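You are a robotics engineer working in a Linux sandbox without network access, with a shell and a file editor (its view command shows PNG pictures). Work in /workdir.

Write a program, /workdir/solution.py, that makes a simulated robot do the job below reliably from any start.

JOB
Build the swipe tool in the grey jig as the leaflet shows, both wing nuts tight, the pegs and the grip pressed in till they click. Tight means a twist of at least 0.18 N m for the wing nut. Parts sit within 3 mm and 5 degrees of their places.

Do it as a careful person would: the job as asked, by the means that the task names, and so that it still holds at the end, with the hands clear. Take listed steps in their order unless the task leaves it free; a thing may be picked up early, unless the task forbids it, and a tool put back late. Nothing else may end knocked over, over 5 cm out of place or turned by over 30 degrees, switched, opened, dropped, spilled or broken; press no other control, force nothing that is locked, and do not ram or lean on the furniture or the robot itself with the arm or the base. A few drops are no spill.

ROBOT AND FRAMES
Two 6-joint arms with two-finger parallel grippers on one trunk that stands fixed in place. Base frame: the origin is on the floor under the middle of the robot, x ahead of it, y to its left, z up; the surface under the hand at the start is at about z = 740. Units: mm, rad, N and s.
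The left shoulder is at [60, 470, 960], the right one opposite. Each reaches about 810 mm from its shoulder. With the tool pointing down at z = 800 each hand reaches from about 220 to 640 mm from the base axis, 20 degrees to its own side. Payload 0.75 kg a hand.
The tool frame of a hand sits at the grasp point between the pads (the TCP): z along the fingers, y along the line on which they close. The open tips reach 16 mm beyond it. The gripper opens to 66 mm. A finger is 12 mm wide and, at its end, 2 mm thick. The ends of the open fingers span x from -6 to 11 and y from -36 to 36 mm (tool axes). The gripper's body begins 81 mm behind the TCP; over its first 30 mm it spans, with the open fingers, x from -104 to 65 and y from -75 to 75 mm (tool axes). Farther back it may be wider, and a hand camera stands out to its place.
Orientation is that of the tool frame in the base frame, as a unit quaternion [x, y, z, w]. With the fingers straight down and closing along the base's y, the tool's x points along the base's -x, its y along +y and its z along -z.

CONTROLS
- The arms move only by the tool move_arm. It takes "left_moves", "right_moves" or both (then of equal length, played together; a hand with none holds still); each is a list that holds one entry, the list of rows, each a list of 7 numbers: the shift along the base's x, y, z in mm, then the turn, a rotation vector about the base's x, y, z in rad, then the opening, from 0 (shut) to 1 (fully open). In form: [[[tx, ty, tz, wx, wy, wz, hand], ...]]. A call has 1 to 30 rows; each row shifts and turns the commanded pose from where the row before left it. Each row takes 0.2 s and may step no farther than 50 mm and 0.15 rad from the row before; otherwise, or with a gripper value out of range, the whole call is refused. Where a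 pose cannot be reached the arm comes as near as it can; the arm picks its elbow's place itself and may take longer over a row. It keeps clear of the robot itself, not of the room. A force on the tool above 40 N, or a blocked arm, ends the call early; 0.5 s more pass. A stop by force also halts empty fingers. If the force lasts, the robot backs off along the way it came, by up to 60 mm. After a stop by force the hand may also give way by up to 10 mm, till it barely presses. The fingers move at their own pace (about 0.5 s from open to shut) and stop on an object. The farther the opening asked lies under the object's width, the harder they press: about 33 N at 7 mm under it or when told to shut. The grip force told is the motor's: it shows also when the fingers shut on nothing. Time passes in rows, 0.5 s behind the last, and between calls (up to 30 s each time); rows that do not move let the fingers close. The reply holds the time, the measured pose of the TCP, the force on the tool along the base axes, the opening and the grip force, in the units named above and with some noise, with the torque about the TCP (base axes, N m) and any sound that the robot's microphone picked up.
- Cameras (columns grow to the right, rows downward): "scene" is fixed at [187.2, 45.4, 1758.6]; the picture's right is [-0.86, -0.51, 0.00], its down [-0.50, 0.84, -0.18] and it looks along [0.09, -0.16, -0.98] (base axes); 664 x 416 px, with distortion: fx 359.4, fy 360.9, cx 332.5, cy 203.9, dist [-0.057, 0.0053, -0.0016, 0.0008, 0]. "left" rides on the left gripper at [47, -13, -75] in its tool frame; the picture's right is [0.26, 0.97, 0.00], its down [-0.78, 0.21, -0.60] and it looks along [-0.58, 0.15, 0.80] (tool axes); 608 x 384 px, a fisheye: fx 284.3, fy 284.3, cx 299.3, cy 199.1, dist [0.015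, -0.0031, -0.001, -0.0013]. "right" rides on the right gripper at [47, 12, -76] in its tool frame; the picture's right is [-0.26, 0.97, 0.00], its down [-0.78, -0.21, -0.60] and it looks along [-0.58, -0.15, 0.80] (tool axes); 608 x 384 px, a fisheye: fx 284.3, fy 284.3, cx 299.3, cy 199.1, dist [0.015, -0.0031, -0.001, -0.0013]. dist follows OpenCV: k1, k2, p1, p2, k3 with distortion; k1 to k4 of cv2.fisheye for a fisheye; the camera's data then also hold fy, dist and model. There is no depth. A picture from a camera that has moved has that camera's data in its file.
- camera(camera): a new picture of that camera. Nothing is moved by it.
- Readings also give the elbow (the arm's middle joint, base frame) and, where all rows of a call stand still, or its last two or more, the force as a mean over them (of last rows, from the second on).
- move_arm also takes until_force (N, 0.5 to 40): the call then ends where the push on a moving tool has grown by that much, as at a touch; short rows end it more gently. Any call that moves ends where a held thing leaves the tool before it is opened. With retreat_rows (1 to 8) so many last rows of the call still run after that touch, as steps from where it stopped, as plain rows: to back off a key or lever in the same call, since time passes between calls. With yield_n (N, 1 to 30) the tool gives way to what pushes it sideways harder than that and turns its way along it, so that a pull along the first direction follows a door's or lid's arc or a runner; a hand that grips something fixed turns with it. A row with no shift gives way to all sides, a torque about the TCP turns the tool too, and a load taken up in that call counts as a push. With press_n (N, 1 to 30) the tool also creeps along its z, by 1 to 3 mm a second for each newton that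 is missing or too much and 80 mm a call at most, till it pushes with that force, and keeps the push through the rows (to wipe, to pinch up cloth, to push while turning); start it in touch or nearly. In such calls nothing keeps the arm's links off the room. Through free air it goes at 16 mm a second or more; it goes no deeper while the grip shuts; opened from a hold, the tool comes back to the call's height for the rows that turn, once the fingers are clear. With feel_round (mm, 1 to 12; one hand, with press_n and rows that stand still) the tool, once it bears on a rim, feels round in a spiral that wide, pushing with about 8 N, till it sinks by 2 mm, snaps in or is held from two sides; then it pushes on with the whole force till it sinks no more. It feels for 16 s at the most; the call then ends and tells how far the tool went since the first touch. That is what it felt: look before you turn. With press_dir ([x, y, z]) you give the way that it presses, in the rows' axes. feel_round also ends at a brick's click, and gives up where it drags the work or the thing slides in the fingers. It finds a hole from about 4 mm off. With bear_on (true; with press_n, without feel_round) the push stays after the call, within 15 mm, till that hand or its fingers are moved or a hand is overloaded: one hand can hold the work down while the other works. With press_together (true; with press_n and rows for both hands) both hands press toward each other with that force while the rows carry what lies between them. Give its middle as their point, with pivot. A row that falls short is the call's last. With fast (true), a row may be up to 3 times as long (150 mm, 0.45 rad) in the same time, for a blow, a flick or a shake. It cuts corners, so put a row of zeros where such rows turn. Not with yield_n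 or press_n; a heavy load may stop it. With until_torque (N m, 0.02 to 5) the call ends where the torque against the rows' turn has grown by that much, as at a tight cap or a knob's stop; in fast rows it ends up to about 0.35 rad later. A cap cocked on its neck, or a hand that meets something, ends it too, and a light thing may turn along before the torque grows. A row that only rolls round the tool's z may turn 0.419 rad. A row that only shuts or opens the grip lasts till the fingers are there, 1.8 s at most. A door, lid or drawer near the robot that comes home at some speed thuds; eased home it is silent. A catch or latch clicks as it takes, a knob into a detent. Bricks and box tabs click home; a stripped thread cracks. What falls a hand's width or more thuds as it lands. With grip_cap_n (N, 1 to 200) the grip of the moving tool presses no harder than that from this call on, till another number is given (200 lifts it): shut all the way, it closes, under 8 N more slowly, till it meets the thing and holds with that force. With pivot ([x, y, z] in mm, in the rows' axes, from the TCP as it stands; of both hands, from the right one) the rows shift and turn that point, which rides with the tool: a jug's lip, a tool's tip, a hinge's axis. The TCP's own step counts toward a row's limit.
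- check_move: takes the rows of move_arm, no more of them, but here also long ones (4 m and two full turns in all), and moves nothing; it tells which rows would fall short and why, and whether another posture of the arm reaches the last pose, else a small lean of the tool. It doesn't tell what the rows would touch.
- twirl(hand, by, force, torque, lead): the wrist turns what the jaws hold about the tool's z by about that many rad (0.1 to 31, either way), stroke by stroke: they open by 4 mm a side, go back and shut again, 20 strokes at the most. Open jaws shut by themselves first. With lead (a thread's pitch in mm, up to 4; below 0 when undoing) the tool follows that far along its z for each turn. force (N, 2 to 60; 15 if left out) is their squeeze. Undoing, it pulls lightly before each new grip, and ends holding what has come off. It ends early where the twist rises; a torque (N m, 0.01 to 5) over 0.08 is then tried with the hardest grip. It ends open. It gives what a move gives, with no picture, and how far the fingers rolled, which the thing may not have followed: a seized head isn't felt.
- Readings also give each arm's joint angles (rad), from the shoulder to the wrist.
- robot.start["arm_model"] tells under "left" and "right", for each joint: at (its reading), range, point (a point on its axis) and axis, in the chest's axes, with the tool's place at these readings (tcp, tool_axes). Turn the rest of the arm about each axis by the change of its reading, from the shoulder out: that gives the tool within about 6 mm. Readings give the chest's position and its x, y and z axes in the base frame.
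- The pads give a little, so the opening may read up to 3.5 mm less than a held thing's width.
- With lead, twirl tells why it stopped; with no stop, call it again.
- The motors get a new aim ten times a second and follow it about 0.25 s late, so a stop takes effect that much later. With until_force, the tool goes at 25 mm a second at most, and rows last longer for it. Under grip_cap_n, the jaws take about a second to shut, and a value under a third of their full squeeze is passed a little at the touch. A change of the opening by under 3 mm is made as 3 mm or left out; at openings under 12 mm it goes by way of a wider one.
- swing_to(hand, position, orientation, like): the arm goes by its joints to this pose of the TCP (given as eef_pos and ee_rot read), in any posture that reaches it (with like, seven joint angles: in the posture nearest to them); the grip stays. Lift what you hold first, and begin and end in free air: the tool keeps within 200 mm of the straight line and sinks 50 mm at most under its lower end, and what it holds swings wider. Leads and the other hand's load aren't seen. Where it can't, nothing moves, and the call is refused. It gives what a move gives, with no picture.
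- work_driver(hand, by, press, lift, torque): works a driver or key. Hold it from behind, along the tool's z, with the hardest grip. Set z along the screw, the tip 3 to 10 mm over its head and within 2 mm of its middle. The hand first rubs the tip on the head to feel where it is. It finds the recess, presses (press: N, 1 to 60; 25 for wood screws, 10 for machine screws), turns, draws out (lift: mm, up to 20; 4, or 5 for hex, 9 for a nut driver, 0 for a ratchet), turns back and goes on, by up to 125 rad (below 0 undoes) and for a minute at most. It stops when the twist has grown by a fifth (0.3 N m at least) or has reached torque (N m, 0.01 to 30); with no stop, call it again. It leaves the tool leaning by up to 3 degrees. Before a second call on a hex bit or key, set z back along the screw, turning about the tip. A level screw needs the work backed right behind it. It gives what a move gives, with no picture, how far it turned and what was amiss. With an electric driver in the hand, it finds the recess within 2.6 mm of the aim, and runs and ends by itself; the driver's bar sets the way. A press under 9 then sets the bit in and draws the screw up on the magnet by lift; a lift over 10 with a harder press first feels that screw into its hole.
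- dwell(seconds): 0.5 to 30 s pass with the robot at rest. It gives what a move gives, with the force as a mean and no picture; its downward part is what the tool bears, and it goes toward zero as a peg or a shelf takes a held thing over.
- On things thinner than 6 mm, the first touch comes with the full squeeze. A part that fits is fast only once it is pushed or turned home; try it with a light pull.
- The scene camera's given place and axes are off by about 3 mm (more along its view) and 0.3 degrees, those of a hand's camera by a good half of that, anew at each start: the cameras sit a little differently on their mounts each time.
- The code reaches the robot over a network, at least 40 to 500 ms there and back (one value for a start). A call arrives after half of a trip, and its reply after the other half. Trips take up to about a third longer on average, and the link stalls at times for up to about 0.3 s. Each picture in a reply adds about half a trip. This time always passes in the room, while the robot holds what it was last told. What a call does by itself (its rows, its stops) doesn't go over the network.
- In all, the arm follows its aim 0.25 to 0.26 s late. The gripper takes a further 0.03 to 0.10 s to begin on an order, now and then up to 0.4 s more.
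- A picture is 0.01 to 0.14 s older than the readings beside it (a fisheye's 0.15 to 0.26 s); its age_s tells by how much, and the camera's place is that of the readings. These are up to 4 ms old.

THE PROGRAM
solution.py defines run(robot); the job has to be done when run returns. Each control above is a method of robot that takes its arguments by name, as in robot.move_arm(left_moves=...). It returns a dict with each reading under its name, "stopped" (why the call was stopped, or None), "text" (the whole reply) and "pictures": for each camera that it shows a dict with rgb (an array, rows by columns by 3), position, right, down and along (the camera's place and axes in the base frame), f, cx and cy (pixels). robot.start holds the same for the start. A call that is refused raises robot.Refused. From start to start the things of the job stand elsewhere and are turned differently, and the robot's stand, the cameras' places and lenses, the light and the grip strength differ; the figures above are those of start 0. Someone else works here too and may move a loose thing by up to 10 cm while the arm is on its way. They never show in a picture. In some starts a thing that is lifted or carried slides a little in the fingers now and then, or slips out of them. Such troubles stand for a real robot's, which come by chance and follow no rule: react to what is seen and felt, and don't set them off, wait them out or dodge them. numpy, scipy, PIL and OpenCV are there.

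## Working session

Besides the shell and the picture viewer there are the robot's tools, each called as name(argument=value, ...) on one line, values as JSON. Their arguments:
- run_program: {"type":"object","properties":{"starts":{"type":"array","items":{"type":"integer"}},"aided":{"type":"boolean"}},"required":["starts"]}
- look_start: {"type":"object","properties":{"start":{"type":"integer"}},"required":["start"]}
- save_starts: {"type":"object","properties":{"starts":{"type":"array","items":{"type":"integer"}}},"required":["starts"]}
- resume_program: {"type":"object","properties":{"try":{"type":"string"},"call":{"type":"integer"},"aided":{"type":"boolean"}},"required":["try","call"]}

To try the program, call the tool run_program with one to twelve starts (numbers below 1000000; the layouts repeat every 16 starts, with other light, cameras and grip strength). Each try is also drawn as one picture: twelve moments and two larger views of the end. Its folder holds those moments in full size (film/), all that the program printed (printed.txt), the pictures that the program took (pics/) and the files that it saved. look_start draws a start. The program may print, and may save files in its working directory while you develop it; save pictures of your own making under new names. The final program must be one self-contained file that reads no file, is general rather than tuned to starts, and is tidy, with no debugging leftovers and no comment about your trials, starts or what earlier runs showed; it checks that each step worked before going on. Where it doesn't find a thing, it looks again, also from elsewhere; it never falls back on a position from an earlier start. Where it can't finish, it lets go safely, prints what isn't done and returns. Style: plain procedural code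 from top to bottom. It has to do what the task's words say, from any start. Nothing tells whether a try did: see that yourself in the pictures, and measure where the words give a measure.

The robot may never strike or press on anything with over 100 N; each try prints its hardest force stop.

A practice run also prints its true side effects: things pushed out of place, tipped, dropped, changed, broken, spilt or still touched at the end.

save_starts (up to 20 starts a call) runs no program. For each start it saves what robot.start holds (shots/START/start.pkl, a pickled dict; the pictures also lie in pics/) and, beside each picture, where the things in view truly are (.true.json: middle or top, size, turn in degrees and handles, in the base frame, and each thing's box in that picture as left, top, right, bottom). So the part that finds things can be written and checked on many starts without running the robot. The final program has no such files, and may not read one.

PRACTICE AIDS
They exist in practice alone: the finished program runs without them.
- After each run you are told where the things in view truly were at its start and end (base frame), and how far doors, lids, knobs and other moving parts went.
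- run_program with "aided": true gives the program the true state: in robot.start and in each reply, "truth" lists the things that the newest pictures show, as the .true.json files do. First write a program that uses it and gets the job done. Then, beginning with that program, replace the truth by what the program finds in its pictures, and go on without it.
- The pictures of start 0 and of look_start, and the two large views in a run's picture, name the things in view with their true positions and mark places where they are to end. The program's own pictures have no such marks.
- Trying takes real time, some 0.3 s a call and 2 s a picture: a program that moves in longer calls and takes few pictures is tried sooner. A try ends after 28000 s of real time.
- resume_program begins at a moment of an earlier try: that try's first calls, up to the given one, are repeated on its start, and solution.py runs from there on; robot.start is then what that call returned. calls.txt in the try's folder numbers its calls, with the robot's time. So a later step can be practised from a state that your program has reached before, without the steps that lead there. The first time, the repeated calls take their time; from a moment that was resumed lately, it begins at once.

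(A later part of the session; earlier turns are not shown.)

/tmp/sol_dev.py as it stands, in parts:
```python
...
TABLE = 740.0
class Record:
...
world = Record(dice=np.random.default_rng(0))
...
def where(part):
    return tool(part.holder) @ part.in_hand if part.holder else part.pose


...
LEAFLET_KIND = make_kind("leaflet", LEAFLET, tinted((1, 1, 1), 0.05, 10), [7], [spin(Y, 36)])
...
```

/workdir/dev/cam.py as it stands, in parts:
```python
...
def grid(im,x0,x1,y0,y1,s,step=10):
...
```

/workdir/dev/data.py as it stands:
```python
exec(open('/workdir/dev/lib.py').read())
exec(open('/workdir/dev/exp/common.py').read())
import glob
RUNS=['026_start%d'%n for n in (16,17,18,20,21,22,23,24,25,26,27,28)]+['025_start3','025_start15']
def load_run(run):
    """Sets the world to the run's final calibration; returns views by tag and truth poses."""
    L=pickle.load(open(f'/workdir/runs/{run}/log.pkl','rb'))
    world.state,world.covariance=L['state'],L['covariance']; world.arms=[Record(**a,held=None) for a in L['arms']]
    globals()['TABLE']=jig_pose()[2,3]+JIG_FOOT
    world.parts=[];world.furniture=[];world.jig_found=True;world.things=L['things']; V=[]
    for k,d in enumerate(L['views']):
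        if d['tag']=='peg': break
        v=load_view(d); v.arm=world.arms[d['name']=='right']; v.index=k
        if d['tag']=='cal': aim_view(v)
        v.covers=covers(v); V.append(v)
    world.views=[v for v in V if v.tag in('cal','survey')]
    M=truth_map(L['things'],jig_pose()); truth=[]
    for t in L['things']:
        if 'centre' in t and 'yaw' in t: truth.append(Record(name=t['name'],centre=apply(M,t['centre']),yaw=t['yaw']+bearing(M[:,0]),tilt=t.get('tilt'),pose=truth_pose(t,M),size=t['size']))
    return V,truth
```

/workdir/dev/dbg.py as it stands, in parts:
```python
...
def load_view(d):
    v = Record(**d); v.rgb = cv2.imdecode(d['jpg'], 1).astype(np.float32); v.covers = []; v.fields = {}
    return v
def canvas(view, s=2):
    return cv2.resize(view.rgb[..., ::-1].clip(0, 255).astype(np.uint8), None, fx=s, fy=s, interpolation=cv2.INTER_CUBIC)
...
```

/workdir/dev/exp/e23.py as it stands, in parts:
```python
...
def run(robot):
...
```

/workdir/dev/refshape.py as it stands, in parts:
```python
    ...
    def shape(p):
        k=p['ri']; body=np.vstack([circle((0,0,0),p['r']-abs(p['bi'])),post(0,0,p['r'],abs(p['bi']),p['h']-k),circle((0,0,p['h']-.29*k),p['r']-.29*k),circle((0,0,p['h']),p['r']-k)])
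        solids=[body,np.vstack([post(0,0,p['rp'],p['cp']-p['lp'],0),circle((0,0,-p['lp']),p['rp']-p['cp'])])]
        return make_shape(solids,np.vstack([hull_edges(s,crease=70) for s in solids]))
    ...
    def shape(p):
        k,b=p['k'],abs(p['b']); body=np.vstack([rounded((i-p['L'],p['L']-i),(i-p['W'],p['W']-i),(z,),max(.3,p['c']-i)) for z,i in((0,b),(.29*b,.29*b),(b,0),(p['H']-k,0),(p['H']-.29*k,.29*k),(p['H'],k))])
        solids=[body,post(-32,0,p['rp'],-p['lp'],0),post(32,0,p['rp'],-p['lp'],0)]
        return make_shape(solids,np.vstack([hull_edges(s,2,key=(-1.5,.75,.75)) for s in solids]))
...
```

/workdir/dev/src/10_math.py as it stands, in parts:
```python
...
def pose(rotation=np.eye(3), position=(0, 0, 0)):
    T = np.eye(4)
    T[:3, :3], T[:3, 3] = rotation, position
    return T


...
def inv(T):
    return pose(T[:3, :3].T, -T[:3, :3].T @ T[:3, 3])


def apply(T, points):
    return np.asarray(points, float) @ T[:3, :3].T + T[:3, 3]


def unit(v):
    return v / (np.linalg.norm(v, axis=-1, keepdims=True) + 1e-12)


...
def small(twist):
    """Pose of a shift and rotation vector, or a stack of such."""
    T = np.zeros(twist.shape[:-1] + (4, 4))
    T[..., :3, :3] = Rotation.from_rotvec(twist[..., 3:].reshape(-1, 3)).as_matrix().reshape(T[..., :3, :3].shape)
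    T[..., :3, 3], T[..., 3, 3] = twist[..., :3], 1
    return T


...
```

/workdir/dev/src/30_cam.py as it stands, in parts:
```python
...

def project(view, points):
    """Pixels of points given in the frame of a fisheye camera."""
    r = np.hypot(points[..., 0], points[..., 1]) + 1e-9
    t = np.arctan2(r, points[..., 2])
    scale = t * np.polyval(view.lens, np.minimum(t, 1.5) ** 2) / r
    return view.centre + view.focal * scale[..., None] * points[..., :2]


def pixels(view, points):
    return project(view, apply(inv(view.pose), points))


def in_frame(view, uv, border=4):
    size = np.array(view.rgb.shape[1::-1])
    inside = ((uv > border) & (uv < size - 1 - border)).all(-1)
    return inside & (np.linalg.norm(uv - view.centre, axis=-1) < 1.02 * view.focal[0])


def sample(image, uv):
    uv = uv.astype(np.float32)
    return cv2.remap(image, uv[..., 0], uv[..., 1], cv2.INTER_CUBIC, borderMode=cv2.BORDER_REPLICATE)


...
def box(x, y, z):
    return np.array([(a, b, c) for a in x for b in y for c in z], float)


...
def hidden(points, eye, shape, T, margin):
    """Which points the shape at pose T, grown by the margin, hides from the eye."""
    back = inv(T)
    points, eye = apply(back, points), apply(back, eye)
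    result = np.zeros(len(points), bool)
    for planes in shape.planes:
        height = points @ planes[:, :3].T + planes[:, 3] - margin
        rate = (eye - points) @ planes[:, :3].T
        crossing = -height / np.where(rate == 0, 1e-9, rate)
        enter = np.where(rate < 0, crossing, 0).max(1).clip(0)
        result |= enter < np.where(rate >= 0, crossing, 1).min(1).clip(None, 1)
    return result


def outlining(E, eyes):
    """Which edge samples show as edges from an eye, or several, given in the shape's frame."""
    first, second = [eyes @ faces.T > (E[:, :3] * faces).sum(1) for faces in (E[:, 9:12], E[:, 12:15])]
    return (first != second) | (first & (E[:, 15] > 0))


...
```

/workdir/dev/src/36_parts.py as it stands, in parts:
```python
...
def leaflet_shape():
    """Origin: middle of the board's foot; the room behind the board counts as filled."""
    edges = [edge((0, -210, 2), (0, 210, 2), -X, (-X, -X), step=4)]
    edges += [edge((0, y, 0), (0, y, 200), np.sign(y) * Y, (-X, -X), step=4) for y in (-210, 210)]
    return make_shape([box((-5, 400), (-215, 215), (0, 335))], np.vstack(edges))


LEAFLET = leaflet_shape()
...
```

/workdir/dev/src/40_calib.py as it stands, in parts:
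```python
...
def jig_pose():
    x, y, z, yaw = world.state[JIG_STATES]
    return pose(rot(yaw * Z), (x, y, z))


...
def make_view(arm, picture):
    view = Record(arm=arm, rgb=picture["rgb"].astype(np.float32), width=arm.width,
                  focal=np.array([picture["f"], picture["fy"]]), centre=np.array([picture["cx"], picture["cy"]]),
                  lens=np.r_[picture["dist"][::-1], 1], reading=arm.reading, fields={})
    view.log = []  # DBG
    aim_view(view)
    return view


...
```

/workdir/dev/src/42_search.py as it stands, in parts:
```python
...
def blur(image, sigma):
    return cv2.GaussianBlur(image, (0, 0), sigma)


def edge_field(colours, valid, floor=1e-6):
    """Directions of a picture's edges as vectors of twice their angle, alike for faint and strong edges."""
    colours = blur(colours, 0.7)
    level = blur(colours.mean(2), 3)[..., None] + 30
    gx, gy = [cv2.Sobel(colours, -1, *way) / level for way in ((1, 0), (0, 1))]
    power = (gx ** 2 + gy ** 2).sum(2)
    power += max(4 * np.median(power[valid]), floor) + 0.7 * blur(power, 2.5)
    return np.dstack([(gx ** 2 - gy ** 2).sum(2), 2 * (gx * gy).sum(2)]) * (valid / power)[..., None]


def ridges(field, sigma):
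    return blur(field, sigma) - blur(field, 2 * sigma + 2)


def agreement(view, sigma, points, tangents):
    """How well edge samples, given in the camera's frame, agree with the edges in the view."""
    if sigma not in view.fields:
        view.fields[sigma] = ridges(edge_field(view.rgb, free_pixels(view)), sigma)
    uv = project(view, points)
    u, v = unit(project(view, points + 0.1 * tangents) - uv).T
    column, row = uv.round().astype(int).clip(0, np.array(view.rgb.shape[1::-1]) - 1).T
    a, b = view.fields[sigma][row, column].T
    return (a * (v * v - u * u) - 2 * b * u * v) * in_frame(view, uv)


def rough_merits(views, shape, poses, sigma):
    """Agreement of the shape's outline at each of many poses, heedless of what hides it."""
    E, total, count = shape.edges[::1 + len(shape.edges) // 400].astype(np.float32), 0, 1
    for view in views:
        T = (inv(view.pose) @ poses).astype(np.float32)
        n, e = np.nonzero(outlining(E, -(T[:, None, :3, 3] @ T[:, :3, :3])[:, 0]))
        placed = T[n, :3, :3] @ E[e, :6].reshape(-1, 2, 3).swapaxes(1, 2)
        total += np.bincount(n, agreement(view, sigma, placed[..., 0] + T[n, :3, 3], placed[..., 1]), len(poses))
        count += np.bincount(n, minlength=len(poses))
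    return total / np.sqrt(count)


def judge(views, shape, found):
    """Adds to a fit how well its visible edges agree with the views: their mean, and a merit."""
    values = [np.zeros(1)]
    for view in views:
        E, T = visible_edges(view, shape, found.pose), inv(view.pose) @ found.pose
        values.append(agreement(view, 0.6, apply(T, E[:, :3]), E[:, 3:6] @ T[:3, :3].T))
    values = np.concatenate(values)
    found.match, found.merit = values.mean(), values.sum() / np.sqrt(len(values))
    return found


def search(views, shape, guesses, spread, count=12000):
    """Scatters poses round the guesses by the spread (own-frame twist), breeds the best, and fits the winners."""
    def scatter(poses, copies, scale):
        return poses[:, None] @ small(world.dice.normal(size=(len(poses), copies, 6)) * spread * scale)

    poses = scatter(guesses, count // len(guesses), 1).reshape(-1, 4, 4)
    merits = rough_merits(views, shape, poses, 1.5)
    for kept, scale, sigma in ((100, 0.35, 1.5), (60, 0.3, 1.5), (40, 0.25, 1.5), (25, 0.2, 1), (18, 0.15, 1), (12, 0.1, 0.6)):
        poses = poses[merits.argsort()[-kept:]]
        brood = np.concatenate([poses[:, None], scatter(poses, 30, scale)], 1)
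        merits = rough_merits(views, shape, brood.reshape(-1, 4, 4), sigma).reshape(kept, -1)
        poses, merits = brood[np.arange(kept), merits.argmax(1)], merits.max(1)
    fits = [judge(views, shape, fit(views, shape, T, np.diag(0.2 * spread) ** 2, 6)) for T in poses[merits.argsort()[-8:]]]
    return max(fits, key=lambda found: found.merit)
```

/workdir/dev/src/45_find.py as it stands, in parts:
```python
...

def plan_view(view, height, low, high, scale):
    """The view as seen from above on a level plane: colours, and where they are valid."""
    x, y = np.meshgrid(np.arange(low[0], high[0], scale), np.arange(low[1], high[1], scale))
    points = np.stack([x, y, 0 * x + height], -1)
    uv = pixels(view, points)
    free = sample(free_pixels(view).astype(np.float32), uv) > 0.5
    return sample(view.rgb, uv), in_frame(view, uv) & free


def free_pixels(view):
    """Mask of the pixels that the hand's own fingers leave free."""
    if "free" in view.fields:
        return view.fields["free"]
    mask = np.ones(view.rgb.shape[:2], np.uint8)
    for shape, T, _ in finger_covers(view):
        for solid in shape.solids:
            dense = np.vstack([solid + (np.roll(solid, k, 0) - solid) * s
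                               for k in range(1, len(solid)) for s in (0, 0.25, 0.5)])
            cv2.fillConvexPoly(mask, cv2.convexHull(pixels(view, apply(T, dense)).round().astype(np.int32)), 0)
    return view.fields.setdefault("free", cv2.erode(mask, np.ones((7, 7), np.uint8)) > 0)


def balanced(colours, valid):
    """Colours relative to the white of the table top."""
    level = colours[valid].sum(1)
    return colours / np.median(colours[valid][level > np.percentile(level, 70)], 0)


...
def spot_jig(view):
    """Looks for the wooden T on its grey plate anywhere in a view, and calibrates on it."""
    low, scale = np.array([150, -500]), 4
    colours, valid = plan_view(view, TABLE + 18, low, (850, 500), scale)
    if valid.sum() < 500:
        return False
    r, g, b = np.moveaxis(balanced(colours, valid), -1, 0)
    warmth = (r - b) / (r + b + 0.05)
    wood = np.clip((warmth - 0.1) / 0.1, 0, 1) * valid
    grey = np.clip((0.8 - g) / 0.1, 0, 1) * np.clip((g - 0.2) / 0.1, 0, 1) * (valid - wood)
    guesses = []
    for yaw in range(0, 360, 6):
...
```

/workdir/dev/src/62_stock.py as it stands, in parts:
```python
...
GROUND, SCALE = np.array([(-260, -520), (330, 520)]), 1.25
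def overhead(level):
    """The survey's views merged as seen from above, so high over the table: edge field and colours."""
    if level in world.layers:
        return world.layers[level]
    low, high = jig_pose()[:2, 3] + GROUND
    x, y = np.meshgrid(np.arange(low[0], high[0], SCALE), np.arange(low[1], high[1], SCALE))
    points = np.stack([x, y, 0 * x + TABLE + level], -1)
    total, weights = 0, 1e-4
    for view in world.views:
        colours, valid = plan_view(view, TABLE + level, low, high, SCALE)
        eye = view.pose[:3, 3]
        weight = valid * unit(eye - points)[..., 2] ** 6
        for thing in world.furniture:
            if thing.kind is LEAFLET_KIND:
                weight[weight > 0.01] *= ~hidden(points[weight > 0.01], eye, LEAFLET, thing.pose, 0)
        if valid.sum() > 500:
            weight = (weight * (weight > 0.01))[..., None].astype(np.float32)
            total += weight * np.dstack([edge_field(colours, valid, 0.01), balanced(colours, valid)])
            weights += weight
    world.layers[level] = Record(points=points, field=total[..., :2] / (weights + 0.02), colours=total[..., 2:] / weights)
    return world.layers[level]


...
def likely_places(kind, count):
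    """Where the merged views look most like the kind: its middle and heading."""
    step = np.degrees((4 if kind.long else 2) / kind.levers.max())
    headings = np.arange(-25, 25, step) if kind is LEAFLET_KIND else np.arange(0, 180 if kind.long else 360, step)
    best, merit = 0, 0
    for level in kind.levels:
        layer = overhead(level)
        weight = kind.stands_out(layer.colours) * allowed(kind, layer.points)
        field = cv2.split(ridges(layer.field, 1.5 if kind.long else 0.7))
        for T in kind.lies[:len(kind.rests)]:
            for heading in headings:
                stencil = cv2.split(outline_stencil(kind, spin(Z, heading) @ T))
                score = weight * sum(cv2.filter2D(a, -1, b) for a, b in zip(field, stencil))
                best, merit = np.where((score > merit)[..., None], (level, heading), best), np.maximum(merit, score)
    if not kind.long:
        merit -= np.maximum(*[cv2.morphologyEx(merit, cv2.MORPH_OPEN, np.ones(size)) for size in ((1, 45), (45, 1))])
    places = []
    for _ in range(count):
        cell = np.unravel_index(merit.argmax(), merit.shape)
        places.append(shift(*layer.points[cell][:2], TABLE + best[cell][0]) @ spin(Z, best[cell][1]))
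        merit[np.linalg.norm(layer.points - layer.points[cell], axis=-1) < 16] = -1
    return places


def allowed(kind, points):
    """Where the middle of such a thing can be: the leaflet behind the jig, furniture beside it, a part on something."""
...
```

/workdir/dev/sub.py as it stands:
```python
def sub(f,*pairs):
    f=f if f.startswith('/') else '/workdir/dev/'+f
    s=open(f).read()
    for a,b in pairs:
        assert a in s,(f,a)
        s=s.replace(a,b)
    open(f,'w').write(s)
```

```bash
cd /workdir/dev; cat exp/e23.py; echo ------; cat exp/e22.py; echo ------; cat exp/e19.py; echo -----; cat exp/e21.py | head -70; cat lib.py show.py simplan.py
```

```text
@guarded
def run(robot):
    left, right = begin(robot)
    world.tag = 'cal'
    for arm in (left, right): calibrate_arm(arm)
    pin_jig(); world.tag = 'survey'
    for arm in (right, left): survey(arm)
    aided_world()
    for part in sorted(world.parts, key=lambda p: -p.pose[1, 3]):
        world.tag = part.name; P = apply(part.pose, part.kind.middle)
        views = close_ups(nearest_arm(P), P + np.random.normal(size=3) * (2, 2, 1), 115 if part.kind in (NUT_KIND, PEG_KIND) else 150)
        for v in views: VIEWS[v.index]['fits'] = [(part.name, part.pose)]
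    checkpoint('cal')
------
PEGS = 1
def bring(part, goals):
    for k in range(4):
        arm = min(world.arms, key=lambda a: np.linalg.norm(a.shoulder - part.pose[:3, 3]))
        set_fingers(arm, 66)
        refine(part, close_ups(arm, apply(part.pose, part.kind.middle)))
        m = plan(part, goals); print(' plan', m.arm.name, m.cost, m.final, m.loose)
        pick(part, m)
        if m.final: return m
        put_down(m.arm, m.place)
def hover(m, part):
    arm = m.arm; goal = inv(paddle_pose()) @ m.place
    at = lambda h: paddle_pose() @ raised(goal, h - goal[2, 3]) @ inv(part.in_hand)
    see_in_hand(arm, 1.5)
    travel(arm, at(35)); see_in_hand(arm, .5)
    land(arm, at(11), part.in_hand[:3, 3], 1); see_in_hand(arm, .5)
    return arm, at
def push(arm, part, P):
    base, T0 = arm.command, where(part); J = jacobian(arm, T0[:3, 3]); fix = np.zeros(3)
    for force in (4, 8, 12, 16, 20, 24, 28, 32):
        moved = (where(part) - T0)[:3, 3]; fix[:2] -= .5 * moved[:2]; fix[2] = moved[2]
        q = nominal_angles(arm, shift(*fix) @ base) - force * J[2] / JOINT_STIFFNESS
        r = send(arm, [nominal_pose(arm, q)] * 2); see_in_hand(arm, .5)
        print('  push', force, rel(part), F(arm), said(r), near_truth(part.name, P))
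        if said(r) or r.stopped: break
@guarded
def run(robot):
    left, right = begin(robot)
    for arm in (right, left):
        world.tag = 'cal'; calibrate_arm(arm); world.tag = 'survey'; survey(arm)
    aided_world()
    for part in world.parts:
        if 'sheet' in part.name or 'bar' in part.name: continue
        world.tag = part.name; P = apply(part.pose, part.kind.middle)
        views = close_ups(nearest_arm(P), P + np.random.normal(size=3) * (2, 2, 1), 115 if part.kind in (NUT_KIND, PEG_KIND) else 150)
        for v in views: VIEWS[v.index]['fits'] = [(part.name, part.pose)]
    checkpoint('cal')
    if PEGS is None: return
    for k, s in enumerate((-1, 1)):
        world.tag = 'peg'; part = part_named('peg', k); P = apply(paddle_pose(), (0, s * PEG_HOLE, 0))
        m = bring(part, paddle_pose() @ shift(0, s * PEG_HOLE, 2) @ spins(10)); arm, at = hover(m, part)
        checkpoint(f'peg_over{k}')
        e = land(arm, shift(1.5 * k, 0, 0) @ at(10), apply(part.in_hand, (0, 0, -8)), 0.4); print('  over', round(e, 2), rel(part), near_truth(part.name, P))
        if k == 0:
            r = sink(arm, 4); see_in_hand(arm, .5); print('  down', rel(part), F(arm), said(r), near_truth(part.name, P))
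            push(arm, part, P)
        else:
            r = send(arm, [arm.command] * 3, press_n=25, feel_round=4, press_dir=[0, 0, -1]); see_in_hand(arm, .5)
            print('  feel', rel(part), F(arm), said(r), near_truth(part.name, P), world.reply['time_s'])
        checkpoint(f'peg_down{k}')
        let_go(arm); look(arm); back_out(arm); look(arm); print(near_truth(part.name, P))
------
def torque(arm): return np.array(world.reply[arm.name + '_torque'])
def plan_stroke(arm, nut, leans, most):
    orbit = np.array([nut.pose @ spin(Z, -a) for a in range(0, most + 1, 5)]); options = []
    for heading in (0, 180, *range(70, 111, 10), *range(250, 291, 10)):
        for lean in leans:
            grasp = grasp_at((0, 0, 12.3), heading, lean, 3.5) if heading % 180 == 0 else grasp_at((0, 0, 6.5), heading, lean, 3 + (45 - lean) / 25)
            a = angles_for(arm, orbit @ grasp)
            ok = (slack(a) > 0.03) & np.r_[True, abs(np.diff(a, axis=0)).max(1) < 0.3]
            n = np.r_[ok, False].argmin()
            options.append((5 * (n - 1) - .1 * lean - .5 * abs(wrap(heading, 90)) - 5 * (heading % 180 != 0), 5 * (n - 1), heading, lean, grasp))
    return max(options, key=lambda o: o[0])[1:]
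@guarded
def run(robot):
    left, right = begin(robot); t0 = time.time()
    arm = right; world.tag = 'orbit'
    part = part_named('nut', 0); part.pose = paddle_pose() @ shift(0, -STUD, 18) @ spin(Z, 140); total = 0
    for stroke in range(24):
        late = total > 1500
        span, heading, lean, grasp = plan_stroke(arm, part, (25,) if late else (0,), 90 if late else 300)
        set_fingers(arm, 44 if heading % 180 == 0 else 28)
        travel(arm, raised(part.pose @ grasp, 25))
        v = look(arm); f = fit([v], NUT, part.pose, np.diag([.4, .4, .5, .003, .003, .15]) ** 2); VIEWS[-1]['fits'] = [(part.name, f.pose)]
        d = gap(inv(part.pose) @ f.pose, np.eye(4)) * [1, 1, 1, 57, 57, 57]; r = inv(paddle_pose()) @ f.pose
        part.pose = paddle_pose() @ shift(0, -STUD, r[2, 3]) @ spin(Z, bearing(r[:, 0]))
        print(stroke, 'total', round(total), 'heading', heading, lean, 'span', round(span), 'fit', f.count, round(f.share, 2), d, 'z', round(r[2, 3], 2), v.log, 'paddle', world.state[PADDLE_STATES] * [1, 1, 57])
        T = part.pose @ grasp
        land(arm, raised(T, 12), PAD, 1.0); sink(arm, 12, 12)
        w = set_fingers(arm, 0, 200, 5); T0 = tool(arm); axis = shift(*part.pose[:3, 3])
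        print('    width', w, gap(T0, T)[:3], 'torque', torque(arm), F(arm))
        if total > 1900: checkpoint(f'grip{stroke}')
        n = 6 if total > 1900 else 1
        for k in range(n):
            path = [angles_for(arm, raised(axis @ spin(Z, -b) @ inv(axis) @ T0, -1)) for b in np.linspace(k * span / n, (k + 1) * span / n, 1 + int(np.ceil(span / n / 7)))[1:]]
            res = drive(arm, np.array(path), learn=False); t = nut_truth() or {}
            turned = (k + 1) * span / n; turned -= np.degrees(gap(tool(arm), axis @ spin(Z, -turned) @ inv(axis) @ T0)[5])
            print('    turned', round(turned, 1), 'of', round((k + 1) * span / n), 'nut', t.get('yaw'), t.get('foot_top_z'), t.get('tilt'), 'off', gap(tool(arm), axis @ spin(Z, -turned) @ inv(axis) @ T0)[:3], 'torque', torque(arm), F(arm), arm.width, said(res))
            if abs(torque(arm)[2]) > 1.3: break
        part.pose = part.pose @ spin(Z, -turned) @ shift(0, 0, -turned / 360); total += turned
        set_fingers(arm, 44 if heading % 180 == 0 else 28); move(arm, raised(tool(arm), 25), 13)
        if k < n - 1 or total > 2900: break
    print(nut_truth(), time.time() - t0); tell('paddle', 'bar')
-----
def bring(part, goals):
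    for k in range(4):
        arm = min(world.arms, key=lambda a: np.linalg.norm(a.shoulder - part.pose[:3, 3]))
        other = world.arms[arm is world.arms[0]]
        if tool(other)[1, 3] * other.side < 400: park(other)
        set_fingers(arm, 66)
        refine(part, watch(arm, apply(part.pose, part.kind.middle), (0, -70, 70), (15, 25, 25), 115))
        m = plan(part, goals); print(' plan', m.arm.name, m.cost, m.final, m.loose)
        if m.arm is not arm: park(arm)
        pick(part, m)
        if m.final: return m
        put_down(m.arm, m.place)
def hover(m, part):
    arm = m.arm; goal = inv(paddle_pose()) @ m.place
    at = lambda h: paddle_pose() @ raised(goal, h - goal[2, 3]) @ inv(part.in_hand)
    see_in_hand(arm, 1.5)
    travel(arm, at(35)); see_in_hand(arm, .5)
    land(arm, at(11), part.in_hand[:3, 3], 1); see_in_hand(arm, .5)
    return arm, at
def press(arm, P, name, top):
    set_fingers(arm, 0, 20)
    for lean in (0, 10, 20, 30, 40):
        R = facing(outward(arm, P), lean); T = pose(R, P + (top + 5) * Z - R @ (FINGERTIP - (5 * (lean > 0), 0, 0) * np.array(-1)))
        if reach(arm, T) > .1: break
    travel(arm, raised(T, 20)); land(arm, T, FINGERTIP, .7); look(arm)
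    for n in range(12):
        r = send(arm, [raised(arm.command, -3)] * 2); print('  press', lean, apply(inv(paddle_pose()) @ tool(arm), FINGERTIP), F(arm), said(r), near_truth(name, P))
        if F(arm)[2] > 32 or r.stopped: break
    look(arm); back_out(arm)
@guarded
def run(robot):
    left, right = begin(robot)
    for p in world.parts: p.kind = KINDS[p.name]; p.pose = plain(p.kind, p.pose)
    part_named('nut', 0).pose = paddle_pose() @ shift(0, -STUD, 18) @ spin(Z, 140)
    world.tag = 'peg'; part = part_named('peg', 0); P = apply(paddle_pose(), (0, -PEG_HOLE, 0))
    m = bring(part, paddle_pose() @ shift(0, -PEG_HOLE, 2) @ spins(10)); arm, at = hover(m, part)
    checkpoint('peg_over')
    e = land(arm, at(10), apply(part.in_hand, (0, 0, -8)), 0.4); print('  over', round(e, 2), rel(part), near_truth(part.name, P))
    for n in range(6):
        r = sink(arm, 2.5); see_in_hand(arm, .5); print('  down', rel(part), F(arm), said(r), near_truth(part.name, P))
        if F(arm)[2] > 22: break
    checkpoint('peg_down')
    let_go(arm); look(arm); back_out(arm); look(arm); print(near_truth(part.name, P))
    press(arm, P, part.name, 30); part.pose = paddle_pose() @ shift(0, -PEG_HOLE, 0); checkpoint('peg_in')
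    world.tag = 'grip'; part = part_named('grip'); P = apply(paddle_pose(), (-90, 0, 0))
    m = bring(part, paddle_pose() @ shift(-90, 0, 2) @ spins(180)); arm, at = hover(m, part)
    checkpoint('grip_over')
    e = land(arm, at(10), part.in_hand[:3, 3], 0.4); print('  over', round(e, 2), rel(part), near_truth(part.name, P))
    for n in range(6):
        r = sink(arm, 2.5); see_in_hand(arm, .5); print('  down', rel(part), F(arm), said(r), near_truth(part.name, P))
        if F(arm)[2] > 22: break
    checkpoint('grip_down')
    let_go(arm); look(arm); back_out(arm); look(arm); print(near_truth(part.name, P))
    press(arm, P, part.name, 21)
import sys;sys.path.insert(0,'/workdir/dev')
import build
open('/tmp/sol_dev.py','w').write(build.source())
exec(compile(open('/tmp/sol_dev.py').read(),'/tmp/sol_dev.py','exec'))
import sys,glob
exec(open('/workdir/dev/lib.py').read())
L=pickle.load(open(sorted(glob.glob('/workdir/runs/'+sys.argv[1]+'*'),key=len)[0]+'/log.pkl','rb'))
V=L['views']
if len(sys.argv)==2:
    print(' '.join(f"{k}:{v['name'][0]}/{v['tag']}" for k,v in enumerate(V)));sys.exit()
ks=eval('np.r_['+sys.argv[2]+']'); s=float(sys.argv[3]) if len(sys.argv)>3 else 1; half=int(sys.argv[4]) if len(sys.argv)>4 else 0
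world.parts=[];ims=[]
for k in ks:
    v=load_view(V[k]); v.covers=finger_covers(v); fits=V[k].get('fits',[])
    im=overlay(v,[(SHAPES()[n],T) for n,T in fits],s)
    if half:
        p=apply(v.paddle,eval(sys.argv[5])) if len(sys.argv)>5 else apply(fits[0][1],(0,0,6)) if fits else apply(v.paddle,(0,0,15))
        im=crop(im,v,p,s,half)
    cv2.putText(im,f"{k} {v.name[0]} {v.tag}",(4,16),0,.55,(0,255,255),1,cv2.LINE_AA); ims.append(im)
cv2.imwrite('/tmp/m.png',tile(ims,max(1,min(len(ims),1850//ims[0].shape[1]))))
exec(open('/workdir/dev/lib.py').read())
exec(open('/workdir/dev/exp/common.py').read())
KINDS={'swipe sheet': SHEET_KIND, 'rubber strip': RUBBER_KIND, 'clamp bar': BAR_KIND, 'wing nut': NUT_KIND, 'guide peg': PEG_KIND, 'teal grip': GRIP_KIND}
def setup(n):
    s=pickle.load(open(f'/workdir/shots/{n}/start.pkl','rb')); start_calibration()
    world.arms=[make_arm(a,i,s) for i,a in enumerate(('left','right'))]; world.jig_found=True; world.parts=[]; world.furniture=[]
    seen={}
    for c in ('scene','left','right'):
        for t in json.load(open(f'/workdir/shots/{n}/pics/000_{c}.true.json'))['things']: seen[(t['name'],tuple(t['centre']))]=t
    things=list(seen.values()); c=[t for t in things if t['name']=='swipe paddle'][0]['centre']
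    world.state[JIG_STATES]=c[0]+67.5,c[1],760,0
    if not any(t['name']=='leaflet' for t in things): things.append(dict(name='leaflet',centre=[c[0]+310,c[1]+80,873],yaw=-90))
    for t in things:
        flat=pose(turn(Z,t.get('yaw',0)+90),(*t['centre'][:2],740))
        if t['name'] in KINDS:
            T=truth_pose(t,np.eye(4))
            if t['name']=='teal grip' and t['tilt']: T=T@shift(0,0,4)@spin(X,t['tilt'])@shift(0,0,-4)
            world.parts.append(Record(name=t['name'],kind=KINDS[t['name']],shape=SHAPES()[t['name']],pose=plain(KINDS[t['name']],T),holder=None))
        if t['name']=='leaflet': world.furniture.append((LEAFLET_,flat@shift(-96,0,0)@spin(Y,36)))
        if t['name']=='strip rest': world.furniture.append((REST_,flat))
        if t['name']=='parts block': world.furniture.append((BLOCK_,flat))
def jobs():
    P=paddle_pose(); spins=lambda T,step: np.array([T@spin(Z,a) for a in range(0,360,step)])
    yield part_named('sheet'),np.array([P@shift(0,0,8)@spin(Y,-a) for a in (0,3,6)]),P
    yield part_named('rubber'),spins(P@shift(0,0,10),180),P@shift(0,0,2)
    yield part_named('bar'),spins(P@shift(0,0,13),180),P@shift(0,0,5)
    for k,s in enumerate((-1,1)): yield part_named('nut',k),spins(P@shift(0,s*STUD,19),10),P@shift(0,s*STUD,11)
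    for k,s in enumerate((-1,1)): yield part_named('peg',k),spins(P@shift(0,s*PEG_HOLE,2),10),P@shift(0,s*PEG_HOLE,0)
    yield part_named('grip'),spins(P@shift(-90,0,2),180),P@shift(-90,0,0)
if __name__=='__main__':
  for n in eval(sys.argv[1]):
    setup(n); print('layout',n)
    for part,goals,seat in jobs():
        out=[]; p0=apply(part.pose,part.kind.middle)[:2].round().astype(int); t0=time.time()
        for k in range(4):
            try: m=plan(part,goals)
            except Failed as e: out.append('FAIL'); break
            lean=lambda T: round(angle((T@m.grasp)[:3,2],-Z))
            out.append(f"{m.arm.name[0]}{'~' if m.loose else ''} c{m.cost:.1f} {lean(part.pose)}>{lean(m.place)}"+(f" off{apply(m.grasp,PAD)[1]:.0f}" if 'nut' not in part.name and 'peg' not in part.name else '')+('' if m.final else f" @{apply(inv(jig_pose()),apply(m.place,part.kind.middle)).round().astype(int).tolist()}"))
            part.pose=plain(part.kind,m.place)
            if m.final: break
        part.pose=seat; len(out)==1 and 'FAIL' not in out and m.cost<3 or print('  ',part.kind.name[:8].ljust(8),p0,' | '.join(out),f'({time.time()-t0:.0f}s)')
```

View /workdir/start0/pics/000_scene.png

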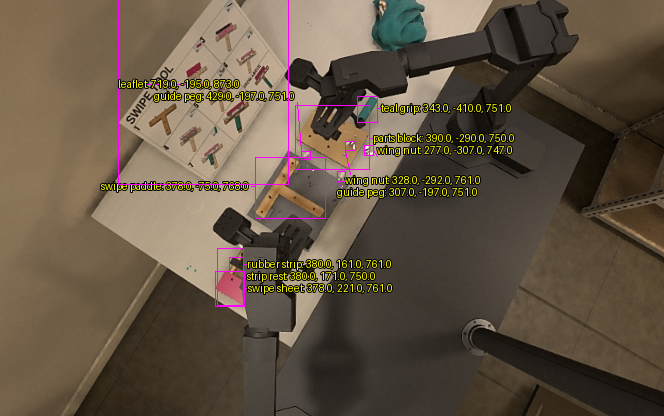

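```bash
cd /workdir/dev; cat > prof.py <<'E'
import cProfile,pstats,sys
sys.argv=['tstock.py',sys.argv[1]]
cProfile.run(open('tstock.py').read(),'/tmp/prof')
pstats.Stats('/tmp/prof').sort_stats('cumtime').print_stats(28)
E
python3 prof.py "[:1]" | cut -c1-170 | grep -v '^$'
```

```text
16 leaf #0 0.0 8mm /0.0 | bloc #0 9.1 3mm /5.6 | rest #2 3.8 7mm /3.0 | shee #0 9.3 /5.1 | stri #0 8.8 /4.0 | bar #0 12.4 /6.9 | grip #0 5.3 2mm /0.0 | nut #1 4.3 #0 5.9 
Sat Jan  2 01:47:25 2027    /tmp/prof
         8219220 function calls (8202340 primitive calls) in 307.650 seconds
   Ordered by: cumulative time
   List reduced from 2379 to 28 due to restriction <28>
   ncalls  tottime  percall  cumtime  percall filename:lineno(function)
    387/1    0.009    0.000  307.656  307.656 {built-in method builtins.exec}
        9    0.001    0.000  305.957   33.995 /tmp/sol_dev.py:1289(find)
       49    0.002    0.000  231.820    4.731 /tmp/sol_dev.py:1280(seek)
       49    0.129    0.003  231.803    4.731 /tmp/sol_dev.py:840(search)
      343  101.769    0.297  207.788    0.606 /tmp/sol_dev.py:817(rough_merits)
     3945   13.438    0.003   98.045    0.025 /tmp/sol_dev.py:806(agreement)
        9    4.446    0.494   73.992    8.221 /tmp/sol_dev.py:1233(likely_places)
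   593562   49.715    0.000   49.715    0.000 {method 'reduce' of 'numpy.ufunc' objects}
    42412   33.578    0.001   39.881    0.001 /tmp/sol_dev.py:391(project)
     6840    0.346    0.000   32.784    0.005 {built-in method builtins.sum}
    14479    7.888    0.001   32.499    0.002 /tmp/sol_dev.py:403(in_frame)
     2583    0.015    0.000   30.621    0.012 /tmp/sol_dev.py:1245(<genexpr>)
     1722   30.605    0.018   30.605    0.018 {filter2D}
       19    2.166    0.114   29.683    1.562 /tmp/sol_dev.py:1200(overhead)
      392    0.327    0.001   19.210    0.049 /tmp/sol_dev.py:525(fit)
     8320    0.567    0.000   16.300    0.002 /tmp/sol_dev.py:482(visible_edges)
    18773    2.649    0.000   14.986    0.001 /tmp/sol_dev.py:65(unit)
    77280    7.558    0.000   14.337    0.000 /tmp/sol_dev.py:462(hidden)
      205    0.112    0.001   12.798    0.062 /tmp/sol_dev.py:858(plan_view)
      322    2.013    0.006   12.414    0.039 /tmp/sol_dev.py:792(edge_field)
    14479    0.030    0.000   10.818    0.001 {method 'all' of 'numpy.ndarray' objects}
    31748    0.055    0.000    9.667    0.000 {method 'sum' of 'numpy.ndarray' objects}
       19    0.017    0.001    6.975    0.367 /tmp/sol_dev.py:1257(allowed)
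       18    2.053    0.114    6.948    0.386 /tmp/sol_dev.py:947(distance)
```

```bash
cd /workdir/dev; python3 - <<'E'
from sub import sub
sub('src/30_cam.py',
('''def project(view, points):
    """Pixels of points given in the frame of a fisheye camera."""
    r = np.hypot(points[..., 0], points[..., 1]) + 1e-9
    t = np.arctan2(r, points[..., 2])
    scale = t * np.polyval(view.lens, np.minimum(t, 1.5) ** 2) / r
    return view.centre + view.focal * scale[..., None] * points[..., :2]
''','''def fisheye(view, x, y, z):
    """Column and row of points given in the camera's frame."""
    fx, fy, cx, cy, k1, k2, k3, k4 = view.lens
    r = np.sqrt(x * x + y * y) + 1e-9
    t = np.arctan2(r, z)
    s = np.minimum(t * t, 2.2)
    scale = t * (1 + s * (k1 + s * (k2 + s * (k3 + s * k4)))) / r
    return cx + fx * scale * x, cy + fy * scale * y


def project(view, points):
    return np.stack(fisheye(view, points[..., 0], points[..., 1], points[..., 2]), -1)
'''),
('''    size = np.array(view.rgb.shape[1::-1])
    inside = ((uv > border) & (uv < size - 1 - border)).all(-1)
    return inside & (np.linalg.norm(uv - view.centre, axis=-1) < 1.02 * view.focal[0])
''','''    (rows, columns, _), (f, _, cx, cy), u, v = view.rgb.shape, view.lens[:4], uv[..., 0], uv[..., 1]
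    inside = (u > border) & (v > border) & (u < columns - 1 - border) & (v < rows - 1 - border)
    return inside & ((u - cx) ** 2 + (v - cy) ** 2 < (1.02 * f) ** 2)
'''),
('''    for planes in shape.planes:
        height = points @ planes[:, :3].T + planes[:, 3] - margin
        rate = (eye - points) @ planes[:, :3].T
        crossing = -height / np.where(rate == 0, 1e-9, rate)
        enter = np.where(rate < 0, crossing, 0).max(1).clip(0)
        result |= enter < np.where(rate >= 0, crossing, 1).min(1).clip(None, 1)
    return result
''','''    for planes in shape.planes:
        height = planes[:, :3] @ points.T + planes[:, 3:] - margin
        rate = planes[:, :3] @ (eye - points).T
        crossing = -height / np.where(rate == 0, 1e-9, rate)
        result |= (crossing * (rate < 0)).max(0, initial=0) < np.where(rate < 0, 1, crossing).min(0, initial=1)
    return result
'''))
sub('src/40_calib.py',
('''    view = Record(arm=arm, rgb=picture["rgb"].astype(np.float32), width=arm.width,
                  focal=np.array([picture["f"], picture["fy"]]), centre=np.array([picture["cx"], picture["cy"]]),
                  lens=np.r_[picture["dist"][::-1], 1], reading=arm.reading, fields={})
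''','''    lens = np.r_[picture["f"], picture["fy"], picture["cx"], picture["cy"], picture["dist"]].tolist()
    view = Record(arm=arm, rgb=picture["rgb"].astype(np.float32), lens=lens, width=arm.width, reading=arm.reading, fields={})
'''))
sub('dbg.py',("v.fields = {}\n","v.fields = {}\n    if hasattr(v, 'focal'): v.lens = np.r_[v.focal, v.centre, v.lens[:4][::-1]].tolist()\n"))
sub('src/42_search.py',
('''    power = (gx ** 2 + gy ** 2).sum(2)
    power += max(4 * np.median(power[valid]), floor) + 0.7 * blur(power, 2.5)
    return np.dstack([(gx ** 2 - gy ** 2).sum(2), 2 * (gx * gy).sum(2)]) * (valid / power)[..., None]
''','''    xx, yy, xy = [cv2.transform(product, np.ones((1, 3))) for product in (gx * gx, gy * gy, gx * gy)]
    power = xx + yy + 0.7 * blur(xx + yy, 2.5) + max(4 * np.median((xx + yy)[valid][::7]), floor)
    return np.dstack([valid * (xx - yy) / power, valid * 2 * xy / power])
'''),
("blur(colours.mean(2), 3)","blur(brightness(colours), 3)"),
('''def edge_field(''','''def brightness(colours):
    return cv2.transform(colours, np.full((1, 3), 1 / 3))


def edge_field('''),
('''    """How well edge samples, given in the camera's frame, agree with the edges in the view."""
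    if sigma not in view.fields:
        view.fields[sigma] = ridges(edge_field(view.rgb, free_pixels(view)), sigma)
    uv = project(view, points)
    u, v = unit(project(view, points + 0.1 * tangents) - uv).T
    column, row = uv.round().astype(int).clip(0, np.array(view.rgb.shape[1::-1]) - 1).T
    a, b = view.fields[sigma][row, column].T
    return (a * (v * v - u * u) - 2 * b * u * v) * in_frame(view, uv)
''','''    """How well edge samples (x, y, z first, in the camera's frame) agree with the edges in the view."""
    if sigma not in view.fields:
        view.fields[sigma] = ridges(edge_field(view.rgb, free_pixels(view)), sigma) * free_pixels(view)[..., None]
    column, row = fisheye(view, *points)
    u, v = np.subtract(fisheye(view, *(points + 0.2 * tangents)), (column, row))
    a, b = np.moveaxis(cv2.remap(view.fields[sigma], column, row, cv2.INTER_NEAREST), -1, 0)
    return (a * (v * v - u * u) - 2 * b * u * v) / (u * u + v * v + 1e-9)
'''),
('''def rough_merits(views, shape, poses, sigma):
    """Agreement of the shape's outline at each of many poses, heedless of what hides it."""
    E, total, count = shape.edges[::1 + len(shape.edges) // 400].astype(np.float32), 0, 1
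    for view in views:
        T = (inv(view.pose) @ poses).astype(np.float32)
        n, e = np.nonzero(outlining(E, -(T[:, None, :3, 3] @ T[:, :3, :3])[:, 0]))
        placed = T[n, :3, :3] @ E[e, :6].reshape(-1, 2, 3).swapaxes(1, 2)
        total += np.bincount(n, agreement(view, sigma, placed[..., 0] + T[n, :3, 3], placed[..., 1]), len(poses))
        count += np.bincount(n, minlength=len(poses))
    return total / np.sqrt(count)
''','''def rough_merits(views, shape, broods, sigma, samples=40):
    """Agreement of the shape's outline at broods of like poses, heedless of what hides it."""
    total, counts = 0, 1
    for view in views:
        T = np.float32(inv(view.pose)[:3] @ broods)
        shown = outlining(shape.edges, -(T[:, 0, None, :, 3] @ T[:, 0, :, :3])[:, 0])
        count = shown.sum(1, keepdims=True)
        picks = count.cumsum()[:, None] - count * (np.arange(samples) + 0.5) / samples
        E = np.float32(shape.edges[shown.nonzero()[1][picks.astype(int)], :6]).swapaxes(1, 2)
        T = np.moveaxis(T, 2, 0)
        points, tangents = T[..., :3] @ E[:, :3] + T[..., 3:], T[..., :3] @ E[:, 3:]
        values = agreement(view, sigma, points.reshape(3, -1, samples), tangents.reshape(3, -1, samples))
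        total, counts = total + count * values.mean(1).reshape(broods.shape[:2]), counts + count
    return total / np.sqrt(counts)
'''),
('''        values.append(agreement(view, 0.6, apply(T, E[:, :3]), E[:, 3:6] @ T[:3, :3].T))
''','''        if len(E):
            points, tangents = np.float32([apply(T, E[:, :3]).T, T[:3, :3] @ E[:, 3:6].T])[..., None]
            values.append(agreement(view, 0.6, points, tangents).ravel())
'''),
('''    def scatter(poses, copies, scale):
        return poses[:, None] @ small(world.dice.normal(size=(len(poses), copies, 6)) * spread * scale)

    poses = scatter(guesses, count // len(guesses), 1).reshape(-1, 4, 4)
    merits = rough_merits(views, shape, poses, 1.5)
    for kept, scale, sigma in ((100, 0.35, 1.5), (60, 0.3, 1.5), (40, 0.25, 1.5), (25, 0.2, 1), (18, 0.15, 1), (12, 0.1, 0.6)):
        poses = poses[merits.argsort()[-kept:]]
        brood = np.concatenate([poses[:, None], scatter(poses, 30, scale)], 1)
        merits = rough_merits(views, shape, brood.reshape(-1, 4, 4), sigma).reshape(kept, -1)
        poses, merits = brood[np.arange(kept), merits.argmax(1)], merits.max(1)
''','''    def breed(poses, copies, scale):
        twists = world.dice.normal(size=(len(poses), copies, 6)) * spread * scale
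        return poses[:, None] @ small(twists * (np.arange(copies) > 0)[:, None])

    broods = breed(guesses, count // len(guesses), 1)
    poses, merits = broods.reshape(-1, 4, 4), rough_merits(views, shape, broods, 1.5).ravel()
    for kept, scale, sigma in ((100, 0.35, 1.5), (60, 0.3, 1.5), (40, 0.25, 1.5), (25, 0.2, 1), (18, 0.15, 1), (12, 0.1, 0.6)):
        broods = breed(poses[merits.argsort()[-kept:]], 30, scale)
        merits = rough_merits(views, shape, broods, sigma)
        poses, merits = broods[np.arange(kept), merits.argmax(1)], merits.max(1)
'''))
sub('src/45_find.py',
('''    x, y = np.meshgrid(np.arange(low[0], high[0], scale), np.arange(low[1], high[1], scale))
    points = np.stack([x, y, 0 * x + height], -1)
    uv = pixels(view, points)
    free = sample(free_pixels(view).astype(np.float32), uv) > 0.5
    return sample(view.rgb, uv), in_frame(view, uv) & free
''','''    uv = np.float32(pixels(view, points))
    return sample(view.rgb, uv), cv2.remap(np.uint8(free_pixels(view)), uv, None, cv2.INTER_NEAREST) > 0
'''),
('''def plan_view(view, height, low, high, scale):
    """The view as seen from above on a level plane: colours, and where they are valid."""
''','''def grid(low, high, height, scale):
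    x, y = np.meshgrid(np.arange(low[0], high[0], scale), np.arange(low[1], high[1], scale))
    return np.stack([x, y, 0 * x + height], -1)


def plan_view(view, points):
    """The view's colours at a grid of points, and where they are valid."""
'''),
("plan_view(view, TABLE + 18, low, (850, 500), scale)","plan_view(view, grid(low, (850, 500), TABLE + 18, scale))"),
("    mask = np.ones(view.rgb.shape[:2], np.uint8)\n","    mask = np.uint8(in_frame(view, np.dstack(np.indices(view.rgb.shape[:2])[::-1]), 0))\n"),
('''    level = colours[valid].sum(1)
    return colours / np.median(colours[valid][level > np.percentile(level, 70)], 0)
''','''    some = colours[valid][::5]
    return colours / np.median(some[some.sum(1) >= np.percentile(some.sum(1), 70)], 0)
'''))
sub('src/62_stock.py',
('''    low, high = jig_pose()[:2, 3] + GROUND
    x, y = np.meshgrid(np.arange(low[0], high[0], SCALE), np.arange(low[1], high[1], SCALE))
    points = np.stack([x, y, 0 * x + TABLE + level], -1)
    total, weights = 0, 1e-4
    for view in world.views:
        colours, valid = plan_view(view, TABLE + level, low, high, SCALE)
        eye = view.pose[:3, 3]
        weight = valid * unit(eye - points)[..., 2] ** 6
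        for thing in world.furniture:
            if thing.kind is LEAFLET_KIND:
                weight[weight > 0.01] *= ~hidden(points[weight > 0.01], eye, LEAFLET, thing.pose, 0)
        if valid.sum() > 500:
            weight = (weight * (weight > 0.01))[..., None].astype(np.float32)
            total += weight * np.dstack([edge_field(colours, valid, 0.01), balanced(colours, valid)])
            weights += weight
    world.layers[level] = Record(points=points, field=total[..., :2] / (weights + 0.02), colours=total[..., 2:] / weights)
''','''    points = grid(*(jig_pose()[:2, 3] + GROUND), TABLE + level, SCALE)
    total, weights = np.zeros(points.shape[:2] + (5,), np.float32), np.full(points.shape[:2] + (1,), 1e-4, np.float32)
    for view in world.views:
        eye = view.pose[:3, 3]
        near = np.ix_(abs(points[:, 0, 1] - eye[1]) < 260, abs(points[0, :, 0] - eye[0]) < 260)
        colours, valid = plan_view(view, points[near])
        for thing in world.furniture:
            if thing.kind is LEAFLET_KIND:
                valid[valid] = ~hidden(points[near][valid], eye, LEAFLET, thing.pose, 0)
        if valid.sum() > 500:
            weight = np.float32(valid * unit(eye - points[near])[..., 2] ** 6)[..., None]
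            total[near] += weight * np.dstack([edge_field(colours, valid, 0.01), balanced(colours, valid)])
            weights[near] += weight
    world.layers[level] = Record(points=points, field=total[..., :2] / (weights + 0.02), colours=total[..., 2:] / weights)
'''),
("    best, merit = 0, 0\n","    best, merit = np.zeros(overhead(7).field.shape), 0\n"),
("                best, merit = np.where((score > merit)[..., None], (level, heading), best), np.maximum(merit, score)\n","                best[score > merit], merit = (level, heading), np.maximum(merit, score)\n"),
("weight = kind.stands_out(layer.colours) * allowed(kind, layer.points)","weight = np.float32(kind.stands_out(layer.colours) * allowed(kind, layer.points))"))
sub('src/36_parts.py',("box((-5, 400), (-215, 215), (0, 335))","box((0.5, 400), (-209.5, 209.5), (0, 335))"))
E
sed -i 's/^def unit(v):/def unit(v):/; s/    return v \/ (np.linalg.norm(v, axis=-1, keepdims=True) + 1e-12)/    return v \/ (np.sqrt(np.einsum("...i,...i", v, v))[..., None] + 1e-12)/' src/10_math.py
python3 prof.py "[:1]" | cut -c1-200 | grep -v '^$'; cat tsearch.py
```

```text
16 leaf #1 6.3 6mm /0.0 | bloc #0 9.1 3mm /5.6 | rest #2 3.4 6mm /3.4 | shee #0 9.2 /5.2 | stri #0 8.9 /4.3 | bar #0 7.2 15mm /7.2 | grip #0 5.3 /0.0 | nut #1 4.3 #0 5.9 /2.7 | peg #0 4.5 #1 5.3 /2.3 
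Sat Jan  2 02:03:47 2027    /tmp/prof
         7402362 function calls (7385481 primitive calls) in 83.999 seconds
   Ordered by: cumulative time
   List reduced from 2384 to 28 due to restriction <28>
   ncalls  tottime  percall  cumtime  percall filename:lineno(function)
    387/1    0.010    0.000   84.009   84.009 {built-in method builtins.exec}
        9    0.001    0.000   82.225    9.136 /tmp/sol_dev.py:1303(find)
        9    1.340    0.149   51.927    5.770 /tmp/sol_dev.py:1247(likely_places)
     7547    0.347    0.000   34.703    0.005 {built-in method builtins.sum}
     2583    0.014    0.000   32.206    0.012 /tmp/sol_dev.py:1259(<genexpr>)
     1722   32.192    0.019   32.192    0.019 {filter2D}
       49    0.002    0.000   30.166    0.616 /tmp/sol_dev.py:1294(seek)
       49    0.023    0.000   30.148    0.615 /tmp/sol_dev.py:854(search)
      392    0.383    0.001   18.335    0.047 /tmp/sol_dev.py:531(fit)
     8796    0.680    0.000   13.491    0.002 /tmp/sol_dev.py:488(visible_edges)
    88412    8.622    0.000   12.090    0.000 /tmp/sol_dev.py:469(hidden)
       28    3.114    0.111    8.416    0.301 /tmp/sol_dev.py:1216(overhead)
      343    0.912    0.003    7.928    0.023 /tmp/sol_dev.py:825(rough_merits)
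   588852    7.628    0.000    7.628    0.000 {method 'reduce' of 'numpy.ufunc' objects}
       19    0.020    0.001    7.473    0.393 /tmp/sol_dev.py:1271(allowed)
       18    2.233    0.124    7.442    0.413 /tmp/sol_dev.py:963(distance)
     3970    1.250    0.000    6.412    0.002 /tmp/sol_dev.py:815(agreement)
     6663    1.106    0.000    4.512    0.001 /tmp/sol_dev.py:513(find_edges)
    34652    0.035    0.000    3.896    0.000 {method 'sum' of 'numpy.ndarray' objects}
      392    0.057    0.000    3.644    0.009 /tmp/sol_dev.py:841(judge)
    24369    3.265    0.000    3.265    0.000 {remap}
    20194    0.038    0.000    2.703    0.000 /tmp/sol_dev.py:416(sample)
    45766    2.659    0.000    2.659    0.000 /tmp/sol_dev.py:392(fisheye)
      322    1.204    0.004    2.630    0.008 /tmp/sol_dev.py:801(edge_field)
     1273    0.004    0.000    2.544    0.002 /tmp/sol_dev.py:793(blur)
     1273    2.540    0.002    2.540    0.002 {GaussianBlur}
     6663    0.444    0.000    2.418    0.000 /tmp/sol_dev.py:499(edge_geometry)
exec(open('/workdir/dev/data.py').read())
def spread_of(shape,mm,deg):
    P=shape.edges[:,:3]; r=np.sqrt([(P[:,[1,2]]**2).sum(1).mean(),(P[:,[0,2]]**2).sum(1).mean(),(P[:,[0,1]]**2).sum(1).mean()])
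    return np.r_[mm,mm,mm,np.minimum(np.radians(deg),1.2*mm/r)]
def groups(V,truth,names):
    G={}
    for v in V:
        if v.tag in names and hasattr(v,'fits'): G.setdefault((v.tag,*v.fits[0][1][:3,3].round(1)),[]).append(v)
    for key,vs in G.items():
        t=min((t for t in truth if t.name==key[0]),key=lambda t:np.linalg.norm(t.centre-key[1:])); yield t,vs
if __name__=='__main__':
  name=sys.argv[1]; out={}; ims=[]; rng=np.random.default_rng(1)
  for run in eval('RUNS'+(sys.argv[2] if len(sys.argv)>2 else '')):
    V,truth=load_run(run)
    for t,vs in groups(V,truth,[name]):
        kind=KINDS[name]; t0=time.time(); c=t.centre+rng.normal(size=3)*(2,2,2)
        rests=[spin(Y,a) for a in (90,65,115)] if name in('wing nut','guide peg') else [spin(X,a) for a in (0,34,-34)]
        yaws=range(0,360,15) if name in('wing nut','guide peg') else (t.yaw+90,t.yaw-90)
        G=np.array([shift(*c)@spin(Z,a)@r@shift(*-kind.middle) for a in yaws for r in rests])
        f=search(vs,kind.shape,G,spread_of(kind.shape,3,12)); m=apply(f.pose,kind.middle)
        print(run[-2:],len(vs),'tilt',t.tilt,round(angle(f.pose[:3,2],Z),1),'err',(m-t.centre).round(1),'yaw',round(wrap(bearing(f.pose[:,{'wing nut':1,'guide peg':2}.get(name,1)])-t.yaw,180),1),f'n {f.count} share {f.share:.2f} match {f.match:.2f} merit {f.merit:.1f} {time.time()-t0:.1f}s')
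        out[run,tuple(t.centre.round())]=([v.index for v in vs],f.pose)
        ims.append(crop(overlay(vs[0],[(kind.shape,f.pose)],2),vs[0],m,2,110))
  pickle.dump(out,open('/tmp/found_%s.pkl'%name.split()[1],'wb')); cv2.imwrite('/tmp/m.png',tile(ims,8))
```

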